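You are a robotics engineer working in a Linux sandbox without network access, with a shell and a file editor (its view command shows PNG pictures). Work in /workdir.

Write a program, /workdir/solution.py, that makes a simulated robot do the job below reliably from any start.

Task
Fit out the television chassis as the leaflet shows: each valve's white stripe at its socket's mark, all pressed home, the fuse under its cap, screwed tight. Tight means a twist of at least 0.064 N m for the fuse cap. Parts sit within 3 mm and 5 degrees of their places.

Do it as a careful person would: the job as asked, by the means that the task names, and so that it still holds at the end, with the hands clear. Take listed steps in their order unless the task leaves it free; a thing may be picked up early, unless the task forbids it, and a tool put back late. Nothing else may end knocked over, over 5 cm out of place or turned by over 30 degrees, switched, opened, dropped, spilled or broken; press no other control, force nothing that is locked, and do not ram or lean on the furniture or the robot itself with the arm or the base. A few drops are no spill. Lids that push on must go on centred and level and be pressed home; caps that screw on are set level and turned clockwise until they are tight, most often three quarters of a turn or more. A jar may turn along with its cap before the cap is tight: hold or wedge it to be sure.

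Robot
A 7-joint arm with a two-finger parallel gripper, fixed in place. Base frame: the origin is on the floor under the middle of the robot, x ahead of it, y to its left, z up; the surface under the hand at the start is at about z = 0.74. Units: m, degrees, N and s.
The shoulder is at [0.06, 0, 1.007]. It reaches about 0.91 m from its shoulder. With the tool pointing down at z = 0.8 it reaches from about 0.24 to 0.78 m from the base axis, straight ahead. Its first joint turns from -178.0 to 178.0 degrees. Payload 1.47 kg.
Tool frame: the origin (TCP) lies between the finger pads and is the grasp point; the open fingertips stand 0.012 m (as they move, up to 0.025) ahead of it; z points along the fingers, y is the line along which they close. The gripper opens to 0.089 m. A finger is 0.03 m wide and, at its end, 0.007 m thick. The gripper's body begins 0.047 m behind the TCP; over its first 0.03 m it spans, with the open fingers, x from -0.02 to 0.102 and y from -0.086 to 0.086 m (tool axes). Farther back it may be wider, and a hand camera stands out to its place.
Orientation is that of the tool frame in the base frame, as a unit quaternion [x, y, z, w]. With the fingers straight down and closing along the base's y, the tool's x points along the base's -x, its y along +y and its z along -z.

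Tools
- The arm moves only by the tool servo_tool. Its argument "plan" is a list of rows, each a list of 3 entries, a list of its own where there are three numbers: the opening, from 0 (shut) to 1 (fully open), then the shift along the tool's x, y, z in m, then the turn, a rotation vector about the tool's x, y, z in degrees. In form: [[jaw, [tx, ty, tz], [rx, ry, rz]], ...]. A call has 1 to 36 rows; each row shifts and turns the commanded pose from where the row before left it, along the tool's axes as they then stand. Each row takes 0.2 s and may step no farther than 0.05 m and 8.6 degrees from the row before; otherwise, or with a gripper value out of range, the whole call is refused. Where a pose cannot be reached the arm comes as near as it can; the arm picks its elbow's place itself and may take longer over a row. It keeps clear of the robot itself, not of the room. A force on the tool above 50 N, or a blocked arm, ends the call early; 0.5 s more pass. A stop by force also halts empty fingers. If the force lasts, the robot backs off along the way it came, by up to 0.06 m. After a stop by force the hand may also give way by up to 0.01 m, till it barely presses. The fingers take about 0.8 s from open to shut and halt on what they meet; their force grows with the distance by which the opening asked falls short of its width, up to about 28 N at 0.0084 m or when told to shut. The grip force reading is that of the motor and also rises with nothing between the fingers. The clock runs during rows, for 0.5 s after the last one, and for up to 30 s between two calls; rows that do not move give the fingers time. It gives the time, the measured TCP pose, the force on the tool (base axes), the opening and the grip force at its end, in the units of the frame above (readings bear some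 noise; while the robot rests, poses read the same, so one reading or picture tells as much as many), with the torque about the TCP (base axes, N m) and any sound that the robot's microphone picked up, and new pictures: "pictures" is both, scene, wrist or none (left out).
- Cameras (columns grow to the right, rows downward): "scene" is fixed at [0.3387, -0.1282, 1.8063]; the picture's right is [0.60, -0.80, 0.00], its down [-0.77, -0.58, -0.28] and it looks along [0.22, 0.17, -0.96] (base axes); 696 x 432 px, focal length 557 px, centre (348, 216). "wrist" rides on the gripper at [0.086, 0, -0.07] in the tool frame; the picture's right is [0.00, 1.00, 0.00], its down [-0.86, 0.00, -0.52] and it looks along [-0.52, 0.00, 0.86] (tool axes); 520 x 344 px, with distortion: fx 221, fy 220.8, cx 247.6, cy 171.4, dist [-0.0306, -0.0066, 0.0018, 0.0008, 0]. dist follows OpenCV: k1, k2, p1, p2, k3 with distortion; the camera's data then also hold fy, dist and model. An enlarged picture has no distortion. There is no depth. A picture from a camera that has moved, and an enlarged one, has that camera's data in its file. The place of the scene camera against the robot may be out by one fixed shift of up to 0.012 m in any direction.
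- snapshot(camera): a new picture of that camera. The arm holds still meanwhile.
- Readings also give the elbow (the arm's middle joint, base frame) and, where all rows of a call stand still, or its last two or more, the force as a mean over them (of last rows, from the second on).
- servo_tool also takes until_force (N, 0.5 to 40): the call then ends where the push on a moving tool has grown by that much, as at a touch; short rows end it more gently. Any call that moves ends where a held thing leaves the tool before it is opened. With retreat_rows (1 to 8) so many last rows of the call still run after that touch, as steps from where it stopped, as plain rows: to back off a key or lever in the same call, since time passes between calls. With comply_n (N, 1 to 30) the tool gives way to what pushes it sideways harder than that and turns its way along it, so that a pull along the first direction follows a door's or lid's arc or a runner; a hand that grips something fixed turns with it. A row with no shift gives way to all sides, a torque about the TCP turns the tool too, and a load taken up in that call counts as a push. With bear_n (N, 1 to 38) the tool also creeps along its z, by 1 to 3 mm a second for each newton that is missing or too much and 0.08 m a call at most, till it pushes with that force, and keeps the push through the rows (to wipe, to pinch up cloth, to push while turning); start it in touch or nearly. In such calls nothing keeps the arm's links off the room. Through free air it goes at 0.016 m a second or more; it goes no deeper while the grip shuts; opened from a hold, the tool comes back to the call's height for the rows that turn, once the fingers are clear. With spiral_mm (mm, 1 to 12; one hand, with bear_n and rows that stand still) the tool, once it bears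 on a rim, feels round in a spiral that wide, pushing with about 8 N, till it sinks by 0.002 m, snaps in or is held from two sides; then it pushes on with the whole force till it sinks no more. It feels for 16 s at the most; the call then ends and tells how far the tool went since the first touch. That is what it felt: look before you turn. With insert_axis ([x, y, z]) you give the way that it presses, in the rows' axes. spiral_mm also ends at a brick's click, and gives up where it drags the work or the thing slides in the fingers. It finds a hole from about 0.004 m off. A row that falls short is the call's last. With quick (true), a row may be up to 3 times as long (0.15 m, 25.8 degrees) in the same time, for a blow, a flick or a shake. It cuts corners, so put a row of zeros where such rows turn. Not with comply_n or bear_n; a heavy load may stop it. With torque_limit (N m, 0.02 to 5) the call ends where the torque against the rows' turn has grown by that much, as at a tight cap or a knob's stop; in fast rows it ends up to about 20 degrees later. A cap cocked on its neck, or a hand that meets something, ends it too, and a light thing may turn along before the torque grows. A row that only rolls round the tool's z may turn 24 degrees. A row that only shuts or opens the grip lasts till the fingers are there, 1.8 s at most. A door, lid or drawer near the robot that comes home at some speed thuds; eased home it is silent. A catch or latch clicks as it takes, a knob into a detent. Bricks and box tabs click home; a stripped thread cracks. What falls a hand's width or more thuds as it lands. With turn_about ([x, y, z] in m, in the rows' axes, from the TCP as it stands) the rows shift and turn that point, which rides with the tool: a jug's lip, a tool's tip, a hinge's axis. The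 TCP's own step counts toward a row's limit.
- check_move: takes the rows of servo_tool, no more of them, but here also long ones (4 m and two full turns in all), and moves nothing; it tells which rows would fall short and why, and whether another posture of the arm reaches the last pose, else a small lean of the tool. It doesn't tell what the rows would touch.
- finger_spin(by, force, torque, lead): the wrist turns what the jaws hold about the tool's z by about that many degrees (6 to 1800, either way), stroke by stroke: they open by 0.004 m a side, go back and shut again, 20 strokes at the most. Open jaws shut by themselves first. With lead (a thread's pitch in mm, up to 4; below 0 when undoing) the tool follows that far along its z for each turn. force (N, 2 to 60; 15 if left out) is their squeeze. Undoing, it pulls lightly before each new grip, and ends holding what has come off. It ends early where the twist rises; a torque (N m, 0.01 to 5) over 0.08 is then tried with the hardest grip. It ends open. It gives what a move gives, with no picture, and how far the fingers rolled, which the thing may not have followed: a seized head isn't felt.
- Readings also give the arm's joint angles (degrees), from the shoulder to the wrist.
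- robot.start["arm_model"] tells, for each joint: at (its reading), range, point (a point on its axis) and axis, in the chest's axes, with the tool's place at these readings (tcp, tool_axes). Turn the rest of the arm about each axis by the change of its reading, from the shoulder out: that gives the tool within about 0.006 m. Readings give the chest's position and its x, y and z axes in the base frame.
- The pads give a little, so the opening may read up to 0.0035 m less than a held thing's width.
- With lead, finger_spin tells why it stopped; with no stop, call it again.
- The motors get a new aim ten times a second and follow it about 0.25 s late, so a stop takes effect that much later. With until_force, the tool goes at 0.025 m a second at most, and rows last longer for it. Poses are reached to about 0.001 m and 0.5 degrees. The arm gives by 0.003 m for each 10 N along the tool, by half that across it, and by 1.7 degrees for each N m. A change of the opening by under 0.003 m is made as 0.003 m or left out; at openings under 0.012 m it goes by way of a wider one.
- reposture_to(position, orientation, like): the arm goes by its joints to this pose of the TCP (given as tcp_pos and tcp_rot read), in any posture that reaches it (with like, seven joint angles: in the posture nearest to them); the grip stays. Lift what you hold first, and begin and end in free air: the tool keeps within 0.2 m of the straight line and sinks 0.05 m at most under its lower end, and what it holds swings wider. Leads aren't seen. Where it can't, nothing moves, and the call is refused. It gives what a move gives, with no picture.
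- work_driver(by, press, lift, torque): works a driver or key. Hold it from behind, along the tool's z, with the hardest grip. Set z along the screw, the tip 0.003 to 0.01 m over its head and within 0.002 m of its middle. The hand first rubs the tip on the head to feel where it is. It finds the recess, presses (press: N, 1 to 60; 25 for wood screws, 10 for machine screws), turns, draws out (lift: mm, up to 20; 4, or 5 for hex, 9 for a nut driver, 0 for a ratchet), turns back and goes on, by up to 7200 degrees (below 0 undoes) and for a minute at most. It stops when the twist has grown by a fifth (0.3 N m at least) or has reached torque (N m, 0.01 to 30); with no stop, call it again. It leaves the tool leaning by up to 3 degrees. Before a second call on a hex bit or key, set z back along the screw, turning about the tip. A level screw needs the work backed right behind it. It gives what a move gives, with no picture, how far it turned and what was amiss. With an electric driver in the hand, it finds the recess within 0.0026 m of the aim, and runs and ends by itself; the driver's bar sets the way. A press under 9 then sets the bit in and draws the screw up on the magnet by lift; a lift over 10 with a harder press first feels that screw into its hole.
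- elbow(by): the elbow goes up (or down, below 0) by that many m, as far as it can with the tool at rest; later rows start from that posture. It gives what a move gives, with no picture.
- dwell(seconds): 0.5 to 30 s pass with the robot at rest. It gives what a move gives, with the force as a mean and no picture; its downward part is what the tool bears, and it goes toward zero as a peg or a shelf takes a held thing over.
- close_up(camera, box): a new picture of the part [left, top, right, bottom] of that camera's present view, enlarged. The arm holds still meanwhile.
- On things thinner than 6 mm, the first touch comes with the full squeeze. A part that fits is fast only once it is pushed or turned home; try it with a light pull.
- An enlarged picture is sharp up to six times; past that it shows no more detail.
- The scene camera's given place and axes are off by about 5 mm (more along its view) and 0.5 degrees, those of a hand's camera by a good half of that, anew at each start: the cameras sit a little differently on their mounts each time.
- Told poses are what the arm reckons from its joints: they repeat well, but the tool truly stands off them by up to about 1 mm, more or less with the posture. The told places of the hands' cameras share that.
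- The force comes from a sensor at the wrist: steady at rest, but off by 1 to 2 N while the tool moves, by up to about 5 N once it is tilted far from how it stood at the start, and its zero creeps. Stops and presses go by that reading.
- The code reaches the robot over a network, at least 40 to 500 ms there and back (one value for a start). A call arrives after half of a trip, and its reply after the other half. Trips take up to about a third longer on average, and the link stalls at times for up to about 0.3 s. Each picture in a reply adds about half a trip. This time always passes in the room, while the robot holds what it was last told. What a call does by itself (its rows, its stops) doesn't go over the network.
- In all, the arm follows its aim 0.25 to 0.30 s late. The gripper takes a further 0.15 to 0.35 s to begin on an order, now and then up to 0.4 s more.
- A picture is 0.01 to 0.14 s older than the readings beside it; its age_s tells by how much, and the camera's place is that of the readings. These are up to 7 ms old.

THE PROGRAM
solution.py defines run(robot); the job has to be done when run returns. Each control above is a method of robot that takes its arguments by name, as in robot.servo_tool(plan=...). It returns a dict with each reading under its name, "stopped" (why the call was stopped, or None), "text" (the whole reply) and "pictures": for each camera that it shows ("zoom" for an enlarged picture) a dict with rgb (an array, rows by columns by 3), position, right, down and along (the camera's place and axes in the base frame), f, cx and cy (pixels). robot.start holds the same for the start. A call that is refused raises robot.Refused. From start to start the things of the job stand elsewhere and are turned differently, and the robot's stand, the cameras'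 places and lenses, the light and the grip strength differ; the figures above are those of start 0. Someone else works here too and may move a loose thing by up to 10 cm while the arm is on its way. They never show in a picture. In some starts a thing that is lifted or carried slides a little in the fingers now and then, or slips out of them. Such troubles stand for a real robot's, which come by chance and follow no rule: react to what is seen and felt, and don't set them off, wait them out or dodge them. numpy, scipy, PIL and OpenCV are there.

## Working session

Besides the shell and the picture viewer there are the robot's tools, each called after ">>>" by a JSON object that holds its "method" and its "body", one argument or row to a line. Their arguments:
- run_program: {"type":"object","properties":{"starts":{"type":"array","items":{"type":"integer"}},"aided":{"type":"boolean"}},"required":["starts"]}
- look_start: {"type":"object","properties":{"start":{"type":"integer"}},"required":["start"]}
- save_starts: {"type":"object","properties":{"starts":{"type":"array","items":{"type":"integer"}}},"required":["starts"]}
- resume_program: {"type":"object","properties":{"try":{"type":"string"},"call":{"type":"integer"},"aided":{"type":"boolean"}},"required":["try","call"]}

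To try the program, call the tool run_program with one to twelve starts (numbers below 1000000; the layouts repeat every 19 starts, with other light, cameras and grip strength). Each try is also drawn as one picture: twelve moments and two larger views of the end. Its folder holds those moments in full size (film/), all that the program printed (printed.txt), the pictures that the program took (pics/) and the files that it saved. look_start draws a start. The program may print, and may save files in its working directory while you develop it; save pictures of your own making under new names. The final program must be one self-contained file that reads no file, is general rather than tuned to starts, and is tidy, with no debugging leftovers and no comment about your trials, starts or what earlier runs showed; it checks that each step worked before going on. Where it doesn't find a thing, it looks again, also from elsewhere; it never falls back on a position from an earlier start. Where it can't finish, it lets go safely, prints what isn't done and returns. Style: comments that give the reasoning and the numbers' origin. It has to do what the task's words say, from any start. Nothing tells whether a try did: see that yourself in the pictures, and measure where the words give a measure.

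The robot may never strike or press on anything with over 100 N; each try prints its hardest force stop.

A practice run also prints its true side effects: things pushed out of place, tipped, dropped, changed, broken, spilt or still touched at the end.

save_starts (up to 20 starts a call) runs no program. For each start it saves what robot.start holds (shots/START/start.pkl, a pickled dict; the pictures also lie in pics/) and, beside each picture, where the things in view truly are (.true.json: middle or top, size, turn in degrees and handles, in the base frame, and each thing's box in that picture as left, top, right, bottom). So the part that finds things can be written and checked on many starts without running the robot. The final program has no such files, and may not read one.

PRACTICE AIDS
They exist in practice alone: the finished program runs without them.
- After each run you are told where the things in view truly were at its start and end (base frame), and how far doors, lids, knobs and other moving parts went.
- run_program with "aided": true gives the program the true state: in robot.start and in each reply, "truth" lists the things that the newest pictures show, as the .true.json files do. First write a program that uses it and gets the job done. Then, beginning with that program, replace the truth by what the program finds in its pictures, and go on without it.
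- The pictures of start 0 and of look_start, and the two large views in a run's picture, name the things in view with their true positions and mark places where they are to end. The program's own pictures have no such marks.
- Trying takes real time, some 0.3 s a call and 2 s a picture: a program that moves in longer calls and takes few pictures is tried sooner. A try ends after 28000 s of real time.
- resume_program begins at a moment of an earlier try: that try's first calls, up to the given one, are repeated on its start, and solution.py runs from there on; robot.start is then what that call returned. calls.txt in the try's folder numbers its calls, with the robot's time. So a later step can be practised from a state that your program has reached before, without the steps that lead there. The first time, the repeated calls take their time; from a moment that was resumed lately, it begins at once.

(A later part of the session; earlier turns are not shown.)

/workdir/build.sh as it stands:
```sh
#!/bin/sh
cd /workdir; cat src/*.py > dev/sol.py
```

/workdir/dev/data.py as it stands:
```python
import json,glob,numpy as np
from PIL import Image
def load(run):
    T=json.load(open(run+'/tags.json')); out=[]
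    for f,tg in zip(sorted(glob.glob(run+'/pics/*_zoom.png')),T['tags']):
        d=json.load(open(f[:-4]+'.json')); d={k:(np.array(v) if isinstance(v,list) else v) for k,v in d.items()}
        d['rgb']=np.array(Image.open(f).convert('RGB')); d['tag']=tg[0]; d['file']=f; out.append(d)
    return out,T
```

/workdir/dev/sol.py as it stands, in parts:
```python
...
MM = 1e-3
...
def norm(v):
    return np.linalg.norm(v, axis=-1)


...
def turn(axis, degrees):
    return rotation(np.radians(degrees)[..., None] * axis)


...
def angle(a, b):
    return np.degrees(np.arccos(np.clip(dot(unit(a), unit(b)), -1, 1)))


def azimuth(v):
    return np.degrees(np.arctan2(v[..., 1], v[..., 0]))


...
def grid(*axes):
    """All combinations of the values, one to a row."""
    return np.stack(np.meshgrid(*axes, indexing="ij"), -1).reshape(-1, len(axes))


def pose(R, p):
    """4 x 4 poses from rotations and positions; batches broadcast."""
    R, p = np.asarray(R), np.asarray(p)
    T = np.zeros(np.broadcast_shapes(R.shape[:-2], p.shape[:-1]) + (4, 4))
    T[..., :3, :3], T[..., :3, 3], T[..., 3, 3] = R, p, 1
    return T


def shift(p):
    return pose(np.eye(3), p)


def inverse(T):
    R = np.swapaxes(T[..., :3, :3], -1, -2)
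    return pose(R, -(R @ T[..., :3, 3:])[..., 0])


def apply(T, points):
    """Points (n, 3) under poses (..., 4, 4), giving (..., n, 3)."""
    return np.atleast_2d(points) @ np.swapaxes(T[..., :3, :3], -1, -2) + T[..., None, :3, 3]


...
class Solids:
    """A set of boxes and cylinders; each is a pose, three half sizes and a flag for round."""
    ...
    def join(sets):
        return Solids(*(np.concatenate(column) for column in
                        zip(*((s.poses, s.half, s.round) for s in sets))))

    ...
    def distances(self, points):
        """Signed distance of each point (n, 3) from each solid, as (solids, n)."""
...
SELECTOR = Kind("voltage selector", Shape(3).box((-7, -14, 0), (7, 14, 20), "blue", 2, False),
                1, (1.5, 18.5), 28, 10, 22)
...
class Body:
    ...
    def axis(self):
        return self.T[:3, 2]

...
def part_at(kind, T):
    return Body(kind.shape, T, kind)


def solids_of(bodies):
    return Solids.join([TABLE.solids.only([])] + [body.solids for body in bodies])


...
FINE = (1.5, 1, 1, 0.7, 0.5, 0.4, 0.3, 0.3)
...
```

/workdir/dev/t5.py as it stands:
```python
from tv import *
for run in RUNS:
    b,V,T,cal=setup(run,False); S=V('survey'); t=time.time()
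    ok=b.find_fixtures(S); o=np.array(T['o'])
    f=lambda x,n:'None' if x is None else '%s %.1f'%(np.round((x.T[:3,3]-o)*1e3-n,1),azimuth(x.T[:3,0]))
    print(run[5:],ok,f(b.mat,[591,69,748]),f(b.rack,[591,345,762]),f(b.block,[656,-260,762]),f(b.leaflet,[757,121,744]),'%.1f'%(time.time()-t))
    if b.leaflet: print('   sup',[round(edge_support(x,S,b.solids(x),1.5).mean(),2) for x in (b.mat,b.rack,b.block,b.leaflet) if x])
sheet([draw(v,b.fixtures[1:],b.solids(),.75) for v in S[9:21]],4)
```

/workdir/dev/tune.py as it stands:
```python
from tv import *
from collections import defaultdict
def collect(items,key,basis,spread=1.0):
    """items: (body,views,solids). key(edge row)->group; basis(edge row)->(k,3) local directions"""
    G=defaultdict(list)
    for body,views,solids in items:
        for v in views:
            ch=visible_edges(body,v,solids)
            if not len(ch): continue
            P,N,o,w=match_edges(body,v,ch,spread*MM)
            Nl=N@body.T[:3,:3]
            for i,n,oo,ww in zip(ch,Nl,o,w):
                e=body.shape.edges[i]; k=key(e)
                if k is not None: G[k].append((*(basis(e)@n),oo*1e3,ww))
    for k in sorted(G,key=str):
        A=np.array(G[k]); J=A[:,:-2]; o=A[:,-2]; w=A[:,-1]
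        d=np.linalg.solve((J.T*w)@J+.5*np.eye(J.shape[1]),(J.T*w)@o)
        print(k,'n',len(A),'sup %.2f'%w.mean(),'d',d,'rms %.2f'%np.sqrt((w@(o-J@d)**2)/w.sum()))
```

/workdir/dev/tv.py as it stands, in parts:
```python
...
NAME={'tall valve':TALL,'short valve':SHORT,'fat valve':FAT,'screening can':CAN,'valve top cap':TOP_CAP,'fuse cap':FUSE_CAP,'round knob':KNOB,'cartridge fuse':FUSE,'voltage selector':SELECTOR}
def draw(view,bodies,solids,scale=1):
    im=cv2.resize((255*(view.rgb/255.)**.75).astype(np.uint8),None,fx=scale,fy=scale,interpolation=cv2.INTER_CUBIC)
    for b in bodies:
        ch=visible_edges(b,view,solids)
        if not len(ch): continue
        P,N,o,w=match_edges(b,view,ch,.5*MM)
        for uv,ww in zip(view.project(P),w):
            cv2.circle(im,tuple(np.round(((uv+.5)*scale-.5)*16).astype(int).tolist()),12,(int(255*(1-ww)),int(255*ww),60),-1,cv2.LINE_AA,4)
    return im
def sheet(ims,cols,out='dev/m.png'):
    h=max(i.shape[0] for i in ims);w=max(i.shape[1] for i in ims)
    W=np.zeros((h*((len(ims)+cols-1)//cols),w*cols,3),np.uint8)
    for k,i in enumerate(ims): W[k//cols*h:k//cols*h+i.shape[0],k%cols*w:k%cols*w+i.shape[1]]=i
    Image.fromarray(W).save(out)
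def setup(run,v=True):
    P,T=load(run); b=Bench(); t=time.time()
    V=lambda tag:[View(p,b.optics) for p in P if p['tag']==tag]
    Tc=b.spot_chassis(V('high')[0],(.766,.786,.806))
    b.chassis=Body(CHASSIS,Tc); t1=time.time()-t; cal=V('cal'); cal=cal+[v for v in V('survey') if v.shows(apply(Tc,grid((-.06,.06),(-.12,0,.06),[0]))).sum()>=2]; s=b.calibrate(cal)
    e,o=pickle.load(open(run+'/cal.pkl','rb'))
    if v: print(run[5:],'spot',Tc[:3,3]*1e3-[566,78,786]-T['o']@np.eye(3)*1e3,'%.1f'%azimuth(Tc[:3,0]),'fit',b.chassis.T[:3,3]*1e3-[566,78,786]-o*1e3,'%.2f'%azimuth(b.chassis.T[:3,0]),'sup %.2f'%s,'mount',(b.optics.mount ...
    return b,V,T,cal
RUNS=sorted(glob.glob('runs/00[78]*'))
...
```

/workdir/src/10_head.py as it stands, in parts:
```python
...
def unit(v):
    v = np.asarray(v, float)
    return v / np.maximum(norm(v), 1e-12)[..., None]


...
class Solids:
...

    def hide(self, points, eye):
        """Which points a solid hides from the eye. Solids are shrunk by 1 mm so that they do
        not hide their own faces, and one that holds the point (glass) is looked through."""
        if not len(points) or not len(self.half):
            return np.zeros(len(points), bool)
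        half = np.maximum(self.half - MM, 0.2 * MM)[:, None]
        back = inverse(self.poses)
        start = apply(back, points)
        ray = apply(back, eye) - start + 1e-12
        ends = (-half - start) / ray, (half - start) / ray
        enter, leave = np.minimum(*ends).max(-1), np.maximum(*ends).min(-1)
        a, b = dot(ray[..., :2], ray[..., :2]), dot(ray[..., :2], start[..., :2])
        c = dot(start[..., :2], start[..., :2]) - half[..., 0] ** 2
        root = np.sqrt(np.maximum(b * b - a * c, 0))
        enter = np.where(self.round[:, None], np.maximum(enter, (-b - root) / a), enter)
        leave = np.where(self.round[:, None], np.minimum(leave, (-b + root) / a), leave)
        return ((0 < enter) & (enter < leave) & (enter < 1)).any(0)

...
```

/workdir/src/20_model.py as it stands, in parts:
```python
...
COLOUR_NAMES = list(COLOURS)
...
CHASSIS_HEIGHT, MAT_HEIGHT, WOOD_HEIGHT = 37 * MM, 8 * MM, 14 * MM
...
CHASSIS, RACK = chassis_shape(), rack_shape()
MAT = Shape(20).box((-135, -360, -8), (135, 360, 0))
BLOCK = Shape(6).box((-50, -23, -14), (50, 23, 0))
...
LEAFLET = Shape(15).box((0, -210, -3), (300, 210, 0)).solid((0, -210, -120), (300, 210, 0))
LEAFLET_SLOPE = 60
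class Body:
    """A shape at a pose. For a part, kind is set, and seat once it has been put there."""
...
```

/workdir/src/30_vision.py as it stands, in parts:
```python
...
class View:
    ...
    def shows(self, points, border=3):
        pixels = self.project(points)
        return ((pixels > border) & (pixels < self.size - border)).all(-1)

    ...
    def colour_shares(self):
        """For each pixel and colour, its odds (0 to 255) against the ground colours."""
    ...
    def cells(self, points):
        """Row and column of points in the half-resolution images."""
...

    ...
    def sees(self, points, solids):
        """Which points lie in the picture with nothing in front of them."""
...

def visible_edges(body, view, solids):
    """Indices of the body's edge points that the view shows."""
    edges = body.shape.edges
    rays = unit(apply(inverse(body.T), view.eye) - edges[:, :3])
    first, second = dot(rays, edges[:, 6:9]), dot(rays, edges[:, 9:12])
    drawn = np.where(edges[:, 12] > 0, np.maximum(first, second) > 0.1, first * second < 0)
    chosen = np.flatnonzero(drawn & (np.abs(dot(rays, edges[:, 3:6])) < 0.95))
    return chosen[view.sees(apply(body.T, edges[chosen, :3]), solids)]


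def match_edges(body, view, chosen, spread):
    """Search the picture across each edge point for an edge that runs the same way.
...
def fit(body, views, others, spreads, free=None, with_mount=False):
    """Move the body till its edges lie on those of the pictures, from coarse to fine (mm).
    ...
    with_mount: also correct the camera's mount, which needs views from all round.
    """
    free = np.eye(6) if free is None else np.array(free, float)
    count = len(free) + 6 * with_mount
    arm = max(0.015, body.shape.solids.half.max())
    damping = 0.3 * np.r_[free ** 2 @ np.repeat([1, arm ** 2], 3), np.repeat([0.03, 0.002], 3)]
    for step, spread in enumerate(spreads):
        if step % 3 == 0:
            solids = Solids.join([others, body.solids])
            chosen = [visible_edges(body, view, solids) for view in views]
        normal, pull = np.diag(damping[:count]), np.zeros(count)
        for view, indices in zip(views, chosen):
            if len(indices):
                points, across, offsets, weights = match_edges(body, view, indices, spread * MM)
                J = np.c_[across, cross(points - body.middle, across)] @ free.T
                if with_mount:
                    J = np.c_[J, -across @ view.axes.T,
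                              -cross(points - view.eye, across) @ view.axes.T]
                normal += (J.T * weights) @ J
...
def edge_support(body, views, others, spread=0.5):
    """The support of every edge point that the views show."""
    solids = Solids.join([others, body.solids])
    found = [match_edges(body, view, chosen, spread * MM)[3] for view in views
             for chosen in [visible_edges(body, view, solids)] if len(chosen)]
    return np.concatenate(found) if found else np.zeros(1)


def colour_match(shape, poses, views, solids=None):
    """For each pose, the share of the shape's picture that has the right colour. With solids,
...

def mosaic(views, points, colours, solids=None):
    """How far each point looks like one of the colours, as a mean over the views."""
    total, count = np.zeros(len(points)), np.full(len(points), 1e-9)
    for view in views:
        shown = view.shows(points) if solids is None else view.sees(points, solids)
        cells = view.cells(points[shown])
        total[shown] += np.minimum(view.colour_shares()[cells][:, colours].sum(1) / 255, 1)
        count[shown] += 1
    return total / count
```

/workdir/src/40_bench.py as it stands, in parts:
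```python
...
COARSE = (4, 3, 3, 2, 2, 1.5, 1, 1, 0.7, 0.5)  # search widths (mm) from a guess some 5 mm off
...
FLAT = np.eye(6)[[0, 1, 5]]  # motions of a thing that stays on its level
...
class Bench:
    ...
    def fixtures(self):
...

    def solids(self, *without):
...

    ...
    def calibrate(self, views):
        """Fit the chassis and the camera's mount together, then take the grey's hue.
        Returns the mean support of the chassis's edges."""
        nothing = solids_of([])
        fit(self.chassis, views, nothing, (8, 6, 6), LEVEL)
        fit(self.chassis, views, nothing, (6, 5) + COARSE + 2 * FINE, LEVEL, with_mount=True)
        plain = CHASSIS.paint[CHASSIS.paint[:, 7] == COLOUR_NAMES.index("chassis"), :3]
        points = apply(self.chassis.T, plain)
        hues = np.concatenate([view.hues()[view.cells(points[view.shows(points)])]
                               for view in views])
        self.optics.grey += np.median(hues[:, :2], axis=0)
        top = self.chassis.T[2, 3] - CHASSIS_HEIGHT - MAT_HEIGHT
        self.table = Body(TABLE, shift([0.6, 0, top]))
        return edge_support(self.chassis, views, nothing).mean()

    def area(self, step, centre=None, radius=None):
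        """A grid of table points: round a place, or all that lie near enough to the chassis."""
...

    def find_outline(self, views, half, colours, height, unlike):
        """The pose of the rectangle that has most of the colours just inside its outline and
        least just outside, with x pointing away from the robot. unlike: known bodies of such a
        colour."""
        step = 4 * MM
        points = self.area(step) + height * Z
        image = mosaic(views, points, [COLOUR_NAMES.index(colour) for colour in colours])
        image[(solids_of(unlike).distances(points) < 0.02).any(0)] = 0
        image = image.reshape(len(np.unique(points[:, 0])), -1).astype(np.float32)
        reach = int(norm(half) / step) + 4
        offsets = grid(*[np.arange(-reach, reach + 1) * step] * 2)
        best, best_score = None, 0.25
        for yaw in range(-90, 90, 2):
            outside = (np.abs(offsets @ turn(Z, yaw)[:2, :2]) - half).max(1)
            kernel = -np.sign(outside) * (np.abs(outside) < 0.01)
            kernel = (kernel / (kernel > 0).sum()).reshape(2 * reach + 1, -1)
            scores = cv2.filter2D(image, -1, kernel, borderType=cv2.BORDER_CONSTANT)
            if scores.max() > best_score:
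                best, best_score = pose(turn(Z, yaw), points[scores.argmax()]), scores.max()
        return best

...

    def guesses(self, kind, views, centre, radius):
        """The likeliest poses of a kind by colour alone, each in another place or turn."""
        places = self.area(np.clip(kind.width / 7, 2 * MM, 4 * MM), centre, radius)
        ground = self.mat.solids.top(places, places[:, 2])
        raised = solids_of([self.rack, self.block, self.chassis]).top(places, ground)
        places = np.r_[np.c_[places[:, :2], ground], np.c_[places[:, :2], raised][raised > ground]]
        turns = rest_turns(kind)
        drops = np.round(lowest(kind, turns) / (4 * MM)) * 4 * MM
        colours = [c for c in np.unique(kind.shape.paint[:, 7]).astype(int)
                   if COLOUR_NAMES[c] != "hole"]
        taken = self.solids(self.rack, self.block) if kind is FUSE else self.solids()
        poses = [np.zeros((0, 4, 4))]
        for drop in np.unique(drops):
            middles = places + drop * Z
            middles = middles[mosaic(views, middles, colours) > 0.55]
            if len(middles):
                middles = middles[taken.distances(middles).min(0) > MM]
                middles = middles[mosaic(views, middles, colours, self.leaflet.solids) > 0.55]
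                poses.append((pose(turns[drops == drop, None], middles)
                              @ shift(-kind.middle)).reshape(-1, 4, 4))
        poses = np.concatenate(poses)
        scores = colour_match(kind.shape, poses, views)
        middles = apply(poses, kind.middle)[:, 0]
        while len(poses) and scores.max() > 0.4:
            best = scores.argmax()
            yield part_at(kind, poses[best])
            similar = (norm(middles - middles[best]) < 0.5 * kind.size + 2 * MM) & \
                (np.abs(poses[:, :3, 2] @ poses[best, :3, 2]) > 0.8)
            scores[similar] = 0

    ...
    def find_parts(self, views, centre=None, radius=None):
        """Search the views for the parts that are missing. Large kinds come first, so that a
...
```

View /workdir/dev/m.png

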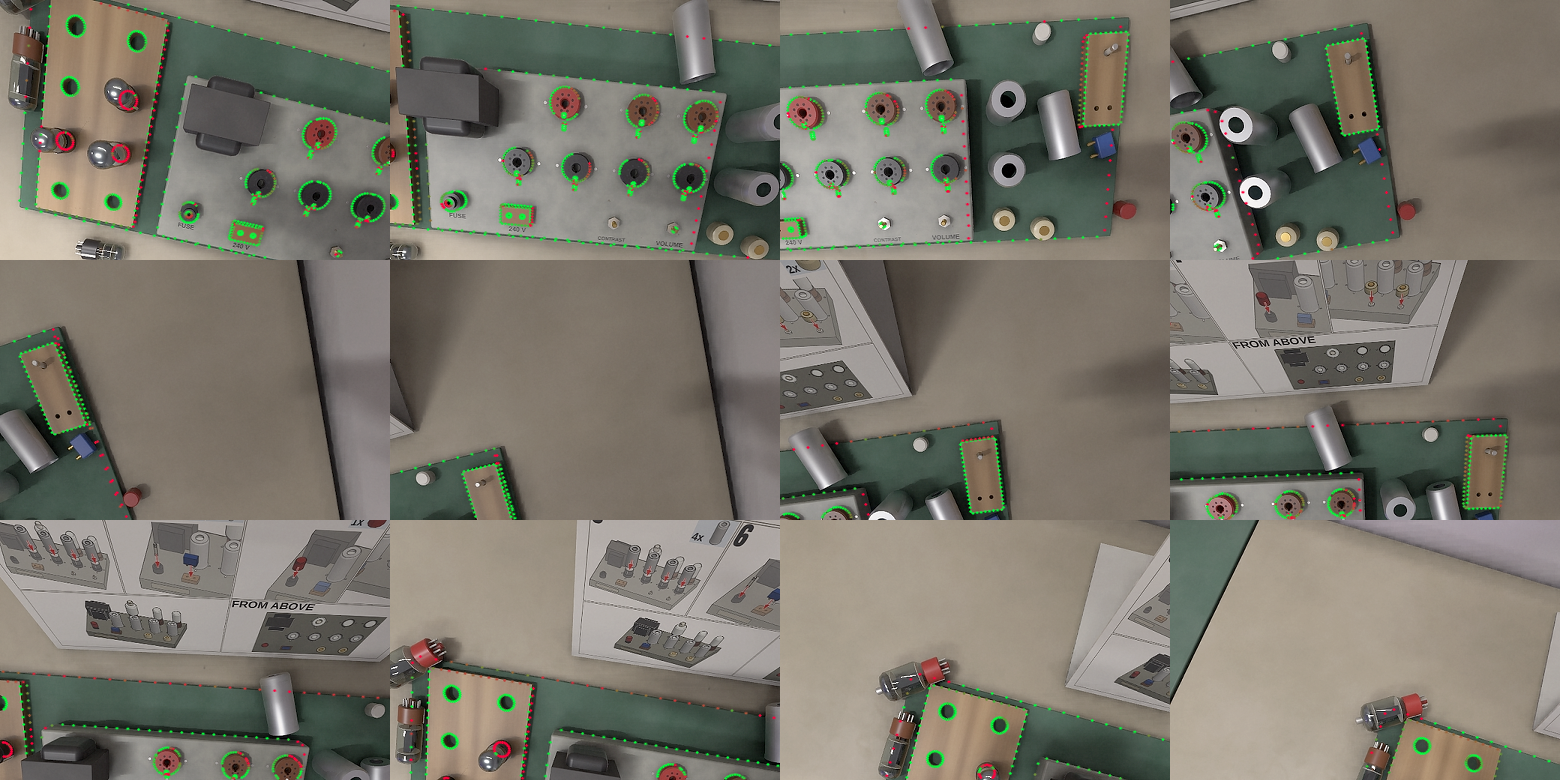

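```bash
cd /workdir; python - <<'E'
p='src/40_bench.py'; s=open(p).read()
old=s[s.index('    def find_outline('):s.index('    def guesses(')]
new='''    def find_outline(self, image, points, half):
        """The pose of the rectangle with the highest values of a map just inside its outline
        and the lowest just outside; x points away from the robot. None if there is none."""
        image = image.reshape(len(np.unique(points[:, 0])), -1).astype(np.float32)
        step = norm(points[1] - points[0])
        reach = int(norm(half) / step) + 4
        offsets = grid(*[np.arange(-reach, reach + 1) * step] * 2)
        best, best_score = None, 0.25
        for yaw in azimuth(self.chassis.T[:3, 0]) + np.arange(-45, 45, 1.5):
            outside = (np.abs(offsets @ turn(Z, yaw)[:2, :2]) - half).max(1)
            kernel = -np.sign(outside) * (np.abs(outside) < 0.01)
            kernel = (kernel / (kernel > 0).sum()).reshape(2 * reach + 1, -1)
            scores = cv2.filter2D(image, -1, kernel, borderType=cv2.BORDER_CONSTANT)
            if scores.max() > best_score:
                best, best_score = pose(turn(Z, yaw), points[scores.argmax()]), scores.max()
        return best

    def find_fixture(self, shape, views):
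        """The mat, rack, block or leaflet, or None."""
        half, slope = shape.solids.half[0, :2], np.eye(4)
        if shape is LEAFLET:  # sought by its lowest strip: what hides the table behind the mat
            points = self.area(4 * MM) + 4 * MM * Z
            image = 1 - mosaic(views, points, ["table"], unseen=1)
            image[apply(inverse(self.mat.T), points)[:, 0] < MAT.solids.half[0, 0] + 0.01] = 0
            half, slope = np.array([0.02, half[1]]), pose(turn(Y, -LEAFLET_SLOPE), -0.02 * X)
        elif shape is MAT:
            points = self.area(4 * MM) + MAT_HEIGHT * Z
            image = mosaic(views, points, ["mat", "wood"])
        else:
            points = self.area(4 * MM) + (MAT_HEIGHT + WOOD_HEIGHT) * Z
            image = mosaic(views, points, ["wood"])
            if shape is BLOCK:
                image[self.rack.solids.distances(points)[0] < 0.02] = 0
        T = self.find_outline(image, points, half)
        if T is None:
            return None
        body = fit(Body(shape, T @ slope), views, self.solids(), (8, 6) + COARSE, FLAT)
        return body if edge_support(body, views, self.solids(), 1.5).mean() > 0.35 else None

    def find_fixtures(self, views):
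        """Fill in the fixtures that are still missing; True if all are then known."""
        if not self.mat:  # most of the area is bare table, so the median hue is the table's
            self.optics.colours[0, 0, :2] = median_hue(views, self.area(0.02))
        self.mat = self.mat or self.find_fixture(MAT, views)
        self.rack = self.rack or self.find_fixture(RACK, views)
        self.block = self.block or self.rack and self.find_fixture(BLOCK, views)
        self.leaflet = self.leaflet or self.mat and self.find_fixture(LEAFLET, views)
        return len(self.fixtures) == 6

'''
s=s.replace(old,new)
s=s.replace('''        points = apply(self.chassis.T, plain)
        hues = np.concatenate([view.hues()[view.cells(points[view.shows(points)])]
                               for view in views])
        self.optics.grey += np.median(hues[:, :2], axis=0)
''','''        self.optics.grey += median_hue(views, apply(self.chassis.T, plain))
''')
s=s.replace('''        colours = [c for c in np.unique(kind.shape.paint[:, 7]).astype(int)
                   if COLOUR_NAMES[c] != "hole"]
''','''        colours = {COLOUR_NAMES[int(number)] for number in kind.shape.paint[:, 7]} - {"hole"}
''')
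open(p,'w').write(s)
p='src/30_vision.py'; s=open(p).read()
s=s[:s.index('def mosaic(')]+'''def mosaic(views, points, colours, solids=None, unseen=0.0):
    """How far each point looks like one of the colours, as a mean over the views."""
    numbers = [COLOUR_NAMES.index(colour) for colour in colours]
    total, count = np.full(len(points), 1e-9 * unseen), np.full(len(points), 1e-9)
    for view in views:
        shown = view.shows(points) if solids is None else view.sees(points, solids)
        shares = view.colour_shares()[view.cells(points[shown])]
        total[shown] += np.minimum(shares[:, numbers].sum(1) / 255, 1)
        count[shown] += 1
    return total / count


def median_hue(views, points):
    return np.median(np.concatenate([view.hues()[view.cells(points[view.shows(points)])][:, :2]
                                     for view in views]), axis=0)


'''
open(p,'w').write(s)
p='src/20_model.py'; s=open(p).read()
s=s.replace("(-135, -360, -8), (135, 360, 0)","(-135, -365, -8), (135, 365, 0)")
open(p,'w').write(s)
E
sed -i 's/\[591,69,748\]/[591,74,748]/; s/round(edge_support(x,S,b.solids(x),1.5).mean(),2) for x in (b.mat,b.rack,b.block,b.leaflet) if x\])/round(float(edge_support(x,S,b.solids(x),1.5).mean()),2) for x in (b.mat,b.rack,b.block,b.leaflet) if x],b.optics.colours[0,0]*100)/' dev/t5.py; ./build.sh; python dev/t5.py
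cat > dev/t8.py <<'E'
from tv import *
def compare(b,T,v=True):
    bad=0; left=list(b.parts); out=[]
    for x in T['things']:
        k=NAME.get(x['name'])
        if k is None: continue
        c=[p for p in left if p.kind is k and norm(p.middle-x['centre'])<.02]
        if not c: out.append('MISS %s %s t%d'%(x['name'],x['centre'],x['tilt'])); bad+=1; continue
        p=min(c,key=lambda p:norm(p.middle-x['centre'])); left.remove(p); p.truth=x
        e=(p.middle-x['centre'])*1e3; dt=angle(p.axis,Z)-x['tilt']
        if norm(e)>3 or abs(dt)>6: out.append('off %s %s dt %.0f t%d r%.2f'%(x['name'],e,dt,x['tilt'],p.rating))
    for p in left: out.append('FALSE %s %s r%.2f t%.0f'%(p.kind.name,p.middle*1e3,p.rating,angle(p.axis,Z)))
    if v: print('\n'.join('    '+o for o in out))
    return out
if __name__=='__main__':
  for run in ([r for r in RUNS if r.split('start')[1] in sys.argv[1:]] or RUNS):
    b,V,T,cal=setup(run,False); S=V('survey'); b.find_fixtures(S); t=time.time()
    ok=b.find_parts(S); print(run,ok,'%.1f'%(time.time()-t),'min rating %.2f'%min(p.rating for p in b.parts)); compare(b,T)
    pickle.dump([(p.kind.name,p.T,getattr(p,'truth',None)) for p in b.parts],open(run+'/found.pkl','wb'))
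E
python dev/t8.py
```

```text
007_start0 True [ 0.9  1.  -0.2] -0.0 [ 0.   0.2 -0.2] -0.1 [ 0.6 -0.1 -0.2] 0.2 [ 17.4 -85.   -0.2] 1.6 1.7
   sup [0.72, 0.68, 0.78, 0.86] [ 5.84 -7.16  5.  ]
007_start3 True [ 0.2  1.7 -0.1] 0.0 [-0.8  0.8 -0.1] 0.0 [ 0.3  0.7 -0.1] 0.0 [  6.5 -18.6  -0.1] -3.7 1.6
   sup [0.75, 0.73, 0.91, 0.87] [ 5.03 -7.37  5.  ]
008_start12 True [ 1.6  1.3 -0.6] 0.1 [ 0.8  0.4 -0.6] 0.1 [ 1.6  0.2 -0.6] -0.0 [  8.  -71.3  -0.6] 0.3 1.6
   sup [0.71, 0.6, 0.83, 0.78] [ 4.86 -7.23  5.  ]
008_start14 True [ 1.3  1.1 -0.4] 0.0 [ 0.3  0.3 -0.4] 0.0 [ 1.1  0.1 -0.4] 0.0 [  10.5 -128.2   -0.4] -2.1 1.6
   sup [0.8, 0.68, 0.92, 0.88] [ 6.02 -7.82  5.  ]
008_start2 False [ 0.2  0.2 -0.3] 0.0 [-0.7 -0.4 -0.3] -0.1 [-0.2 -0.4 -0.3] -0.0 None 1.5
008_start7 True [ 0.9  1.4 -0.3] 0.1 [-0.3  0.4 -0.3] 0.1 [ 1.1  0.3 -0.3] 0.1 [  16.5 -109.    -0.3] 1.1 2.1
   sup [0.75, 0.72, 0.87, 0.86] [ 5.82 -7.43  5.  ]
008_start8 True [ 1.1  0.7 -0.8] -0.0 [ 0.3 -0.1 -0.8] -0.1 [ 0.7  0.3 -0.8] -0.1 [  2.2 -57.5  -0.8] -1.4 2.1
   sup [0.8, 0.79, 0.9, 0.82] [ 5.11 -7.73  5.  ]
008_start9 True [ 0.7  0.7 -0.4] -0.0 [-0.1 -0.5 -0.4] 0.0 [ 0.4 -0.3 -0.4] -0.1 [ 10.2 -94.9  -0.4] 1.6 1.9
   sup [0.8, 0.74, 0.92, 0.86] [ 6.26 -7.96  5.  ]
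runs/007_start0 False 21.9 min rating 0.51
    MISS short valve [0.574, 0.433, 0.762] t94
    off short valve [0.6  8.72 3.5 ] dt -90 t92 r0.55
    MISS tall valve [0.624, 0.38, 0.794] t0
    MISS short valve [0.496, 0.31, 0.783] t0
    MISS short valve [0.624, 0.31, 0.783] t0
    MISS tall valve [0.575, 0.258, 0.789] t25
    MISS valve top cap [0.742, -0.185, 0.749] t86
    MISS cartridge fuse [0.687, -0.26, 0.764] t0
    off voltage selector [ 4.5  -0.01  0.78] dt -0 t90 r0.61
    FALSE short valve [566.34 133.15 809.23] r0.53 t15
    FALSE short valve [567.91 -12.63 822.52] r0.51 t167
    FALSE top cap [ 788.19 -151.15  747.02] r0.52 t55
    FALSE fuse [773.99 150.62 747.11] r0.68 t49
runs/007_start3 False 19.2 min rating 0.48
    MISS short valve [0.475, 0.464, 0.758] t81
    MISS short valve [0.528, 0.435, 0.762] t92
    MISS short valve [0.496, 0.31, 0.783] t0
    MISS short valve [0.624, 0.31, 0.783] t0
    MISS tall valve [0.56, 0.31, 0.794] t0
    MISS valve top cap [0.763, -0.194, 0.748] t180
    MISS cartridge fuse [0.687, -0.26, 0.764] t0
    off voltage selector [-5.55 -0.3   1.07] dt 1 t90 r0.62
    FALSE short valve [567.06 -12.57 823.15] r0.54 t166
    FALSE short valve [566.21 130.85 808.92] r0.53 t171
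    FALSE tall valve [621.14 177.38 766.02] r0.48 t26
    FALSE fuse cap [ 521.35 -278.65  759.95] r0.66 t1
    FALSE fuse [775.54 208.07 745.47] r0.52 t153
runs/008_start12 False 12.9 min rating 0.47
    MISS fat valve [0.658, 0.524, 0.759] t90
    MISS short valve [0.584, 0.48, 0.754] t92
    MISS short valve [0.491, 0.479, 0.754] t92
    MISS tall valve [0.624, 0.38, 0.794] t0
    MISS short valve [0.496, 0.31, 0.783] t0
    MISS short valve [0.624, 0.31, 0.783] t0
    MISS tall valve [0.56, 0.31, 0.794] t0
    MISS screening can [0.632, -0.137, 0.784] t0
    MISS screening can [0.697, -0.137, 0.784] t0
    off voltage selector [-3.8  -1.48  1.49] dt -3 t90 r0.53
    off round knob [0.77 0.05 2.94] dt 3 t0 r0.66
    MISS valve top cap [0.723, -0.211, 0.756] t0
    MISS fuse cap [0.492, -0.258, 0.759] t0
    MISS cartridge fuse [0.687, -0.26, 0.764] t0
    FALSE short valve [569.01 -14.   822.4 ] r0.53 t166
    FALSE fuse cap [685.68 523.83 763.07] r0.47 t46
    FALSE top cap [ 863.86 -283.58  748.43] r0.57 t113
runs/008_start14 False 13.9 min rating 0.49
    MISS short valve [0.56, 0.382, 0.762] t92
    MISS tall valve [0.674, 0.33, 0.794] t0
    MISS short valve [0.546, 0.26, 0.783] t0
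    MISS short valve [0.674, 0.26, 0.783] t0
    MISS tall valve [0.61, 0.26, 0.794] t0
    MISS screening can [0.612, -0.187, 0.784] t0
    MISS screening can [0.682, -0.187, 0.784] t0
    MISS valve top cap [0.744, -0.223, 0.756] t0
    off voltage selector [-3.02  6.4  -2.69] dt -83 t90 r0.61
    MISS cartridge fuse [0.737, -0.31, 0.764] t0
    FALSE screening can [670.41 151.34 850.04] r0.57 t96
    FALSE short valve [617.53  80.36 807.94] r0.54 t170
    FALSE short valve [617.56 -62.64 821.38] r0.49 t167
    FALSE fuse cap [ 512.15 -282.19  759.59] r0.67 t0Traceback (most recent call last):
  File "/workdir/dev/t8.py", line 18, in <module>
    ok=b.find_parts(S); print(run,ok,'%.1f'%(time.time()-t),'min rating %.2f'%min(p.rating for p in b.parts)); compare(b,T)
  File "/workdir/dev/sol.py", line 911, in find_parts
    for part in itertools.islice(guesses, 6 + 3 * self.missing(kind)):
                ~~~~~~~~~~~~~~~~^^^^^^^^^^^^^^^^^^^^^^^^^^^^^^^^^^^^^
  File "/workdir/dev/sol.py", line 873, in guesses
    middles = middles[mosaic(views, middles, colours, self.leaflet.solids) > 0.55]
                                                      ^^^^^^^^^^^^^^^^^^^
AttributeError: 'NoneType' object has no attribute 'solids'
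```

```bash
cd /workdir; cat > dev/gt.py <<'E'
from tv import *
def load_gt(run,b):
    out=[]
    for name,T,k,x in pickle.load(open(run+'/gt.pkl','rb')):
        p=part_at(NAME[name],T); p.k=k; p.truth=x; out.append(p)
    return out
if __name__=='__main__':
  for run in ([r for r in RUNS if r.split('start')[1] in sys.argv[1:]] or RUNS):
    b,V,T,cal=setup(run,False); S=V('survey'); b.find_fixtures(S); out=[]; ims=[]; parts=[]
    for k,x in enumerate(T['things']):
        kind=NAME[x['name']]; c=np.array(x['centre']); vs=V('part%d'%k); others=solids_of(b.fixtures[:5])
        best=None
        yaws=np.arange(0,360,8.) if (2<x['tilt']<178 or kind is SELECTOR) else [0]
        rolls=(0,90) if kind is SELECTOR else (0,)
        C=[]
        for a in yaws:
            for r in rolls:
                p=part_at(kind,pose(turn(Z,a)@turn(Y,x['tilt'])@turn(Z,r),c)@shift(-kind.middle))
                C.append((edge_support(p,vs,others,1).mean()+colour_match(kind.shape,p.T[None],vs)[0]*.5,p))
        C.sort(key=lambda e:-e[0]); R=[]
        for s,p in C[:5]:
            fit(p,vs,others,(2,)+FINE); R.append((edge_support(p,vs,others).mean()+colour_match(kind.shape,p.T[None],vs)[0]*.5-max(0,norm(p.middle-c)-.002)*100,p))
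        p=max(R,key=lambda e:e[0])[1]; p.vs=vs; parts.append(p)
    for k,(x,p) in enumerate(zip(T['things'],parts)):
        others=solids_of(b.fixtures[:5]+[q for q in parts if q is not p]); fit(p,p.vs,others,FINE)
        out.append((x['name'],p.T,k,x)); e=(p.middle-x['centre'])*1e3; dt=angle(p.axis,Z)-x['tilt']
        if norm(e)>1.6 or abs(dt)>3: print('  ',k,x['name'],e,'dt %.1f t %d sup %.2f'%(dt,x['tilt'],edge_support(p,p.vs,others).mean()))
        im=draw(p.vs[1],[p],Solids.join([others,p.solids])); w=im.shape[1]; ims.append(cv2.resize(im[:,w//6:w*5//6],(260,260),interpolation=cv2.INTER_AREA))
    pickle.dump(out,open(run+'/gt.pkl','wb')); sheet(ims,6,run+'/gt.png'); print(run)
E
python dev/gt.py
```

```text
   2 short valve [0.15 0.01 1.41] dt -4.3 t 92 sup 0.69
   16 voltage selector [ 4.54 -0.14  0.77] dt -1.7 t 90 sup 0.72
runs/007_start0
   2 short valve [-0.28  0.15  0.71] dt -3.1 t 92 sup 0.70
   3 fat valve [-0.85  0.38  1.98] dt -1.8 t 90 sup 0.59
   13 voltage selector [-5.29 -0.51  0.97] dt -1.4 t 90 sup 0.72
   14 round knob [-0.48 -0.26  2.05] dt 0.6 t 0 sup 0.69
runs/007_start3
   1 short valve [ 1.6   0.06 -0.88] dt 0.6 t 92 sup 0.65
   9 voltage selector [-3.96 -2.45  1.82] dt 2.3 t 90 sup 0.59
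runs/008_start12
   0 short valve [0.22 0.34 0.41] dt -3.2 t 92 sup 0.71
   1 short valve [0.43 0.46 0.4 ] dt -3.7 t 92 sup 0.71
   12 voltage selector [-2.45  4.68  1.17] dt -5.6 t 90 sup 0.76
runs/008_start14
   0 short valve [-1.08 -1.05  1.59] dt -1.0 t 92 sup 0.54
   4 short valve [-0.77 -0.38  1.93] dt 0.8 t 0 sup 0.69
   5 short valve [-0.52 -0.67  1.4 ] dt 0.5 t 0 sup 0.65
   6 tall valve [-0.89 -0.7   1.74] dt 0.1 t 0 sup 0.69
   11 screening can [-1.21 -1.36  1.31] dt 0.7 t 90 sup 0.69
   12 round knob [-1.   -0.47  1.77] dt 0.8 t 0 sup 0.64
   14 voltage selector [0.01 3.82 1.44] dt -1.8 t 90 sup 0.63
   15 round knob [-1.35 -0.92  3.53] dt -2.3 t 17 sup 0.62
runs/008_start2
   1 fat valve [-1.28 -0.35  1.18] dt -1.8 t 90 sup 0.66
   14 voltage selector [-4.71 -1.74 -0.03] dt 4.0 t 90 sup 0.61
runs/008_start7
   16 voltage selector [ 0.13  0.06 -1.41] dt 19.1 t 90 sup 0.27
runs/008_start8
   0 fat valve [ 0.57 -1.56  0.31] dt 1.1 t 90 sup 0.64
   3 short valve [-0.23 -0.79  1.5 ] dt 0.1 t 0 sup 0.82
   10 round knob [-0.63 -0.36  2.09] dt 0.2 t 0 sup 0.74
   12 round knob [-0.72 -0.44  2.04] dt 0.1 t 0 sup 0.73
   13 screening can [-0.82 -1.59  0.95] dt 1.0 t 90 sup 0.69
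   15 voltage selector [ 1.25 -5.52  1.74] dt -0.7 t 90 sup 0.71
   16 fuse cap [-0.91 -0.7   1.57] dt 0.6 t 0 sup 0.84
runs/008_start9
```

View /workdir/runs/007_start3/gt.png

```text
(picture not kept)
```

```bash
cd /workdir; python - <<'E'
p='src/10_head.py'; s=open(p).read()
s=s.replace('''    def hide(self, points, eye):
        """Which points a solid hides from the eye. Solids are shrunk by 1 mm so that they do
        not hide their own faces, and one that holds the point (glass) is looked through."""''','''    def hide(self, points, eye, own=False):
        """Which points a solid hides from the eye. Solids are shrunk by 1 mm so that they do
        not hide their own faces. A shape's own solids only enclose it, so one that holds the
        point is looked through."""''')
s=s.replace("return ((0 < enter) & (enter < leave) & (enter < 1)).any(0)","return ((0 < (enter if own else leave)) & (enter < leave) & (enter < 1)).any(0)")
open(p,'w').write(s)
p='src/30_vision.py'; s=open(p).read()
s=s.replace('''def visible_edges(body, view, solids):
    """Indices of the body's edge points that the view shows."""
    edges = body.shape.edges
    rays = unit(apply(inverse(body.T), view.eye) - edges[:, :3])''','''def visible_edges(body, view, others):
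    """Indices of the body's edge points that the view shows."""
    edges, eye = body.shape.edges, apply(inverse(body.T), view.eye)[0]
    rays = unit(eye - edges[:, :3])''')
s=s.replace('''    return chosen[view.sees(apply(body.T, edges[chosen, :3]), solids)]''','''    chosen = chosen[view.sees(apply(body.T, edges[chosen, :3]), others)]
    if len(body.shape.solids.half) > 1:
        chosen = chosen[~body.shape.solids.hide(edges[chosen, :3], eye, own=True)]
    return chosen''')
s=s.replace('''            solids = Solids.join([others, body.solids])
            chosen = [visible_edges(body, view, solids) for view in views]''','''            chosen = [visible_edges(body, view, others) for view in views]''')
s=s.replace('''    solids = Solids.join([others, body.solids])
    found = [match_edges(body, view, chosen, spread * MM)[3] for view in views
             for chosen in [visible_edges(body, view, solids)] if len(chosen)]''','''    found = [match_edges(body, view, chosen, spread * MM)[3] for view in views
             for chosen in [visible_edges(body, view, others)] if len(chosen)]''')
open(p,'w').write(s)
p='dev/tv.py'; s=open(p).read()
s=s.replace("def draw(view,bodies,solids,scale=1):","def draw(view,bodies,world,scale=1):").replace("ch=visible_edges(b,view,solids)","ch=visible_edges(b,view,solids_of([x for x in world if x is not b]))")
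open(p,'w').write(s)
p='dev/gt.py'; s=open(p).read()
s=s.replace("draw(p.vs[1],[p],Solids.join([others,p.solids]))","draw(p.vs[1],[p],b.fixtures[:5]+parts)").replace("-max(0,norm(p.middle-c)-.002)*100","-max(0,norm(p.middle-c)-(.007 if kind is SELECTOR else .002))*100").replace("c)@shift(-kind.middle))","c)@shift(-kind.middle-(5*MM*Z if kind is SELECTOR else 0)))")
open(p,'w').write(s)
E
./build.sh; cat > dev/t9.py <<'E'
from tune import *
from gt import load_gt
items=defaultdict(list)
for run in RUNS:
    if '12' in run[-3:]: continue
    b,V,T,cal=setup(run,False); b.find_fixtures(V('survey')); G=load_gt(run,b)
    for p in G:
        vs=V('part%d'%p.k); oth=solids_of(b.fixtures[:5]+[q for q in G if q is not p])
        fit(p,vs,oth,FINE)
        if p.kind is not SELECTOR: p.T[:3,3]+=p.axis*(p.axis@(np.array(p.truth['centre'])-p.middle))
        items[p.kind.name].append((p,vs,oth))
def key(e):
    r=np.hypot(e[0],e[1])*1e3
    return ('ring' if abs(e[5])<.1 else 'side','z%5.1f'%(e[2]*1e3),'r%.1f'%r)
for k in items:
    if len(sys.argv)>1 and not any(a in k for a in sys.argv[1:]): continue
    print('==',k)
    if 'selector' in k: collect(items[k],lambda e:(('pin',round(e[2]*1e3/3)) if e[2]<-1e-4 else tuple(np.round(e[6:9]+e[9:12]).astype(int).tolist())),lambda e:np.eye(3))
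    else: collect(items[k],key,lambda e:np.array([unit(e[:3]*[1,1,0]),Z]),1.2)
E
python dev/gt.py >/dev/null; python dev/t9.py | grep -v "side.*z *[1-6][0-9]\.[0-9].*r1[349]\.[05]'" | cut -c1-90
```

```text
== fat valve
('ring', 'z  0.0', 'r14.5') n 359 sup 0.58 d [-0.2  -0.66] rms 0.62
('ring', 'z 20.0', 'r14.5') n 289 sup 0.71 d [-0.64 -0.22] rms 0.56
('ring', 'z 28.0', 'r19.0') n 35 sup 0.88 d [-0.18  0.23] rms 0.42
('ring', 'z 68.0', 'r19.0') n 25 sup 0.91 d [-0.23 -0.2 ] rms 0.29
('ring', 'z 74.0', 'r15.2') n 7 sup 0.74 d [-0.36 -0.07] rms 0.50
('ring', 'z 77.5', 'r6.6') n 18 sup 0.54 d [-0.25 -0.49] rms 0.69
('ring', 'z 77.5', 'r6.7') n 5 sup 0.49 d [-0.   -0.32] rms 0.67
('ring', 'z 86.0', 'r4.0') n 125 sup 0.37 d [-0.04 -0.37] rms 0.71
('side', 'z  2.0', 'r14.5') n 42 sup 0.92 d [-0.08 -0.  ] rms 0.30
('side', 'z  6.0', 'r14.5') n 42 sup 0.95 d [-0.08  0.  ] rms 0.27
('side', 'z 22.8', 'r14.9') n 42 sup 0.66 d [-0.02  0.02] rms 0.56
('side', 'z 26.2', 'r17.6') n 42 sup 0.73 d [-0.04  0.03] rms 0.49
('side', 'z 69.5', 'r18.0') n 1 sup 0.80 d [-0.14 -0.09] rms 0.11
('side', 'z 69.5', 'r18.1') n 33 sup 0.84 d [0.05 0.03] rms 0.39
('side', 'z 72.5', 'r16.2') n 42 sup 0.85 d [0.03 0.02] rms 0.31
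('side', 'z 74.9', 'r13.1') n 12 sup 0.88 d [0. 0.] rms 0.41
('side', 'z 76.6', 'r8.8') n 14 sup 0.74 d [-0.11 -0.26] rms 0.51
('side', 'z 80.0', 'r4.0') n 30 sup 0.69 d [-0.2  0. ] rms 0.57
('side', 'z 84.0', 'r4.0') n 32 sup 0.50 d [-0.23 -0.  ] rms 0.76
== short valve
('ring', 'z  0.0', 'r14.5') n 1069 sup 0.76 d [-0.29 -0.13] rms 0.50
('ring', 'z 20.0', 'r14.5') n 1411 sup 0.78 d [-0.36  0.1 ] rms 0.46
('ring', 'z 46.0', 'r13.5') n 527 sup 0.89 d [-0.29  0.33] rms 0.26
('ring', 'z 51.5', 'r10.8') n 19 sup 0.83 d [ 0.48 -0.25] rms 0.36
('ring', 'z 55.0', 'r4.7') n 128 sup 0.83 d [ 1.09 -0.29] rms 0.36
('side', 'z  2.0', 'r14.5') n 143 sup 0.91 d [-0.16  0.  ] rms 0.29
('side', 'z  6.0', 'r14.5') n 143 sup 0.93 d [-0.15 -0.  ] rms 0.27
('side', 'z 47.4', 'r12.8') n 89 sup 0.82 d [0.05 0.02] rms 0.41
('side', 'z 50.1', 'r11.5') n 134 sup 0.79 d [0.19 0.09] rms 0.43
('side', 'z 52.4', 'r9.3') n 56 sup 0.80 d [0.15 0.26] rms 0.34
('side', 'z 54.1', 'r6.2') n 22 sup 0.80 d [0.17 0.3 ] rms 0.42
== tall valve
('ring', 'z  0.0', 'r14.5') n 420 sup 0.82 d [-0.21 -0.11] rms 0.36
('ring', 'z 20.0', 'r14.5') n 566 sup 0.74 d [-0.32  0.32] rms 0.43
('ring', 'z 68.0', 'r14.5') n 424 sup 0.89 d [-0.3  0.8] rms 0.26
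('ring', 'z 73.5', 'r11.6') n 4 sup 0.66 d [0.39 0.12] rms 0.47
('ring', 'z 77.0', 'r5.1') n 20 sup 0.91 d [ 0.78 -0.15] rms 0.33
('side', 'z  2.0', 'r14.5') n 62 sup 0.80 d [-0.09  0.  ] rms 0.37
('side', 'z  6.0', 'r14.5') n 62 sup 0.86 d [-0.11  0.  ] rms 0.33
('side', 'z 69.4', 'r13.8') n 15 sup 0.88 d [0.13 0.07] rms 0.36
('side', 'z 72.1', 'r12.3') n 42 sup 0.74 d [0.39 0.2 ] rms 0.40
('side', 'z 74.4', 'r10.0') n 8 sup 0.75 d [0.23 0.42] rms 0.27
('side', 'z 76.1', 'r6.7') n 6 sup 0.82 d [0.18 0.34] rms 0.13
== screening can
('ring', 'z  0.0', 'r18.0') n 468 sup 0.80 d [ 0.32 -0.29] rms 0.41
('ring', 'z  0.0', 'r19.0') n 1234 sup 0.79 d [-0.32 -0.38] rms 0.41
('ring', 'z 71.0', 'r19.0') n 685 sup 0.79 d [-0.78  0.43] rms 0.35
('ring', 'z 73.0', 'r17.0') n 1530 sup 0.79 d [ 0.05 -0.03] rms 0.44
('ring', 'z 73.0', 'r8.0') n 665 sup 0.88 d [-0.18  0.19] rms 0.38
('side', 'z  2.0', 'r19.0') n 151 sup 0.77 d [0.05 0.  ] rms 0.32
('side', 'z  5.9', 'r19.0') n 152 sup 0.78 d [-0.31 -0.  ] rms 0.34
('side', 'z  9.9', 'r19.0') n 152 sup 0.80 d [-0.37 -0.  ] rms 0.30
('side', 'z 72.0', 'r18.0') n 120 sup 0.68 d [-0.31 -0.31] rms 0.39
== knob
('ring', 'z  0.0', 'r15.0') n 361 sup 0.88 d [-0.19  0.46] rms 0.23
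('ring', 'z  8.0', 'r15.0') n 507 sup 0.94 d [-0.05  1.61] rms 0.24
('ring', 'z 15.0', 'r13.5') n 1342 sup 0.63 d [0.66 2.26] rms 0.35
('ring', 'z 19.0', 'r7.0') n 714 sup 0.92 d [-0.09  1.16] rms 0.21
('side', 'z  1.3', 'r15.0') n 58 sup 0.95 d [-0.02 -0.  ] rms 0.19
('side', 'z  4.0', 'r15.0') n 58 sup 0.96 d [ 0.01 -0.  ] rms 0.16
('side', 'z  6.7', 'r15.0') n 58 sup 0.97 d [-0.08 -0.  ] rms 0.17
('side', 'z  9.8', 'r14.6') n 7 sup 0.77 d [0.67 0.14] rms 0.28
('side', 'z 13.2', 'r13.9') n 58 sup 0.65 d [0.99 0.21] rms 0.15
== top cap
('ring', 'z  0.0', 'r5.4') n 74 sup 0.81 d [-0.26  0.18] rms 0.38
('ring', 'z  0.0', 'r9.0') n 222 sup 0.87 d [-0.09 -0.15] rms 0.37
('ring', 'z 14.5', 'r9.0') n 203 sup 0.96 d [-0.07  0.02] rms 0.20
('ring', 'z 16.0', 'r7.5') n 255 sup 0.72 d [ 0.75 -0.42] rms 0.40
('side', 'z  1.5', 'r9.0') n 32 sup 0.96 d [0.03 0.  ] rms 0.16
('side', 'z  4.3', 'r9.0') n 32 sup 0.96 d [0.01 0.  ] rms 0.12
('side', 'z  7.2', 'r9.0') n 32 sup 0.96 d [-0.13  0.  ] rms 0.23
('side', 'z 10.1', 'r9.0') n 32 sup 0.95 d [-0.06  0.  ] rms 0.22
('side', 'z 13.1', 'r9.0') n 32 sup 0.93 d [-0.01 -0.  ] rms 0.17
== fuse cap
('ring', 'z  0.0', 'r11.0') n 113 sup 0.88 d [-0.18  0.2 ] rms 0.25
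('ring', 'z  0.0', 'r8.0') n 20 sup 0.82 d [0.22 0.15] rms 0.25
('ring', 'z 20.5', 'r11.0') n 172 sup 0.94 d [-0.22  1.04] rms 0.21
('ring', 'z 22.0', 'r9.5') n 230 sup 0.72 d [0.75 0.17] rms 0.29
('side', 'z  1.7', 'r11.0') n 18 sup 0.89 d [-0.23 -0.  ] rms 0.29
('side', 'z  5.1', 'r11.0') n 18 sup 0.91 d [-0.1 -0. ] rms 0.18
('side', 'z  8.5', 'r11.0') n 18 sup 0.92 d [-0.08 -0.  ] rms 0.17
('side', 'z 12.0', 'r11.0') n 18 sup 0.92 d [-0.1 -0. ] rms 0.21
('side', 'z 15.4', 'r11.0') n 18 sup 0.92 d [-0.07 -0.  ] rms 0.19
('side', 'z 18.8', 'r11.0') n 18 sup 0.94 d [-0.09  0.  ] rms 0.17
== fuse
('ring', 'z 32.0', 'r3.1') n 231 sup 0.94 d [-0.06  0.05] rms 0.23
('ring', 'z 32.0', 'r3.2') n 21 sup 0.96 d [ 0.07 -0.  ] rms 0.17
('side', 'z 13.0', 'r3.1') n 12 sup 0.96 d [0.15 0.  ] rms 0.08
('side', 'z 13.0', 'r3.2') n 16 sup 0.96 d [0.16 0.  ] rms 0.10
('side', 'z 15.0', 'r3.1') n 12 sup 0.97 d [ 0.17 -0.  ] rms 0.08
('side', 'z 15.0', 'r3.2') n 16 sup 0.97 d [0.19 0.  ] rms 0.07
('side', 'z 17.0', 'r3.1') n 12 sup 0.97 d [-0.04  0.  ] rms 0.21
('side', 'z 17.0', 'r3.2') n 16 sup 0.96 d [-0.14 -0.  ] rms 0.16
('side', 'z 19.0', 'r3.1') n 12 sup 0.82 d [-0.26 -0.  ] rms 0.20
('side', 'z 19.0', 'r3.2') n 16 sup 0.64 d [-0.33 -0.  ] rms 0.41
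('side', 'z 21.0', 'r3.1') n 12 sup 0.83 d [-0.27 -0.  ] rms 0.16
('side', 'z 21.0', 'r3.2') n 16 sup 0.74 d [-0.2  0. ] rms 0.13
('side', 'z 23.0', 'r3.1') n 12 sup 0.77 d [-0.13 -0.  ] rms 0.23
('side', 'z 23.0', 'r3.2') n 16 sup 0.64 d [-0.14 -0.  ] rms 0.28
('side', 'z 25.0', 'r3.1') n 12 sup 0.27 d [-0.24 -0.  ] rms 0.50
('side', 'z 25.0', 'r3.2') n 16 sup 0.41 d [-0.12 -0.  ] rms 0.29
('side', 'z 27.0', 'r3.1') n 12 sup 0.61 d [0.04 0.  ] rms 0.10
('side', 'z 27.0', 'r3.2') n 16 sup 0.52 d [ 0.06 -0.  ] rms 0.16
('side', 'z 29.0', 'r3.1') n 12 sup 0.34 d [-0.22  0.  ] rms 0.59
('side', 'z 29.0', 'r3.2') n 16 sup 0.45 d [ 0.02 -0.  ] rms 0.45
('side', 'z 31.0', 'r3.1') n 12 sup 0.85 d [-0.13 -0.  ] rms 0.17
('side', 'z 31.0', 'r3.2') n 16 sup 0.84 d [-0.07 -0.  ] rms 0.17
== voltage selector
('pin', -1) n 77 sup 0.10 d [ 0.56 -0.06  0.  ] rms 0.71
('pin', -2) n 76 sup 0.16 d [ 0.42 -0.02 -0.  ] rms 0.61
('pin', -3) n 263 sup 0.18 d [-0.09  0.06  0.07] rms 0.56
(-1, -1, 0) n 50 sup 0.92 d [ 0.17 -0.07  0.  ] rms 0.19
(-1, 0, -1) n 96 sup 0.95 d [-0.22 -0.    0.01] rms 0.23
(-1, 0, 1) n 96 sup 0.91 d [0.65 0.   0.14] rms 0.25
(-1, 1, 0) n 84 sup 0.91 d [0.33 0.11 0.  ] rms 0.27
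(0, -1, -1) n 24 sup 0.88 d [-0.    0.24 -0.03] rms 0.23
(0, -1, 1) n 19 sup 0.87 d [-0.    0.1  -0.04] rms 0.26
(0, 1, -1) n 18 sup 0.80 d [-0.   -0.01  0.08] rms 0.26
(0, 1, 1) n 24 sup 0.89 d [ 0.    0.1  -0.19] rms 0.26
(1, -1, 0) n 55 sup 0.90 d [0.14 0.06 0.  ] rms 0.22
(1, 0, -1) n 60 sup 0.88 d [ 0.05 -0.    0.08] rms 0.34
(1, 0, 1) n 72 sup 0.75 d [-0.12  0.   -0.09] rms 0.35
(1, 1, 0) n 20 sup 0.91 d [ 0.5 -0.3 -0. ] rms 0.20
```

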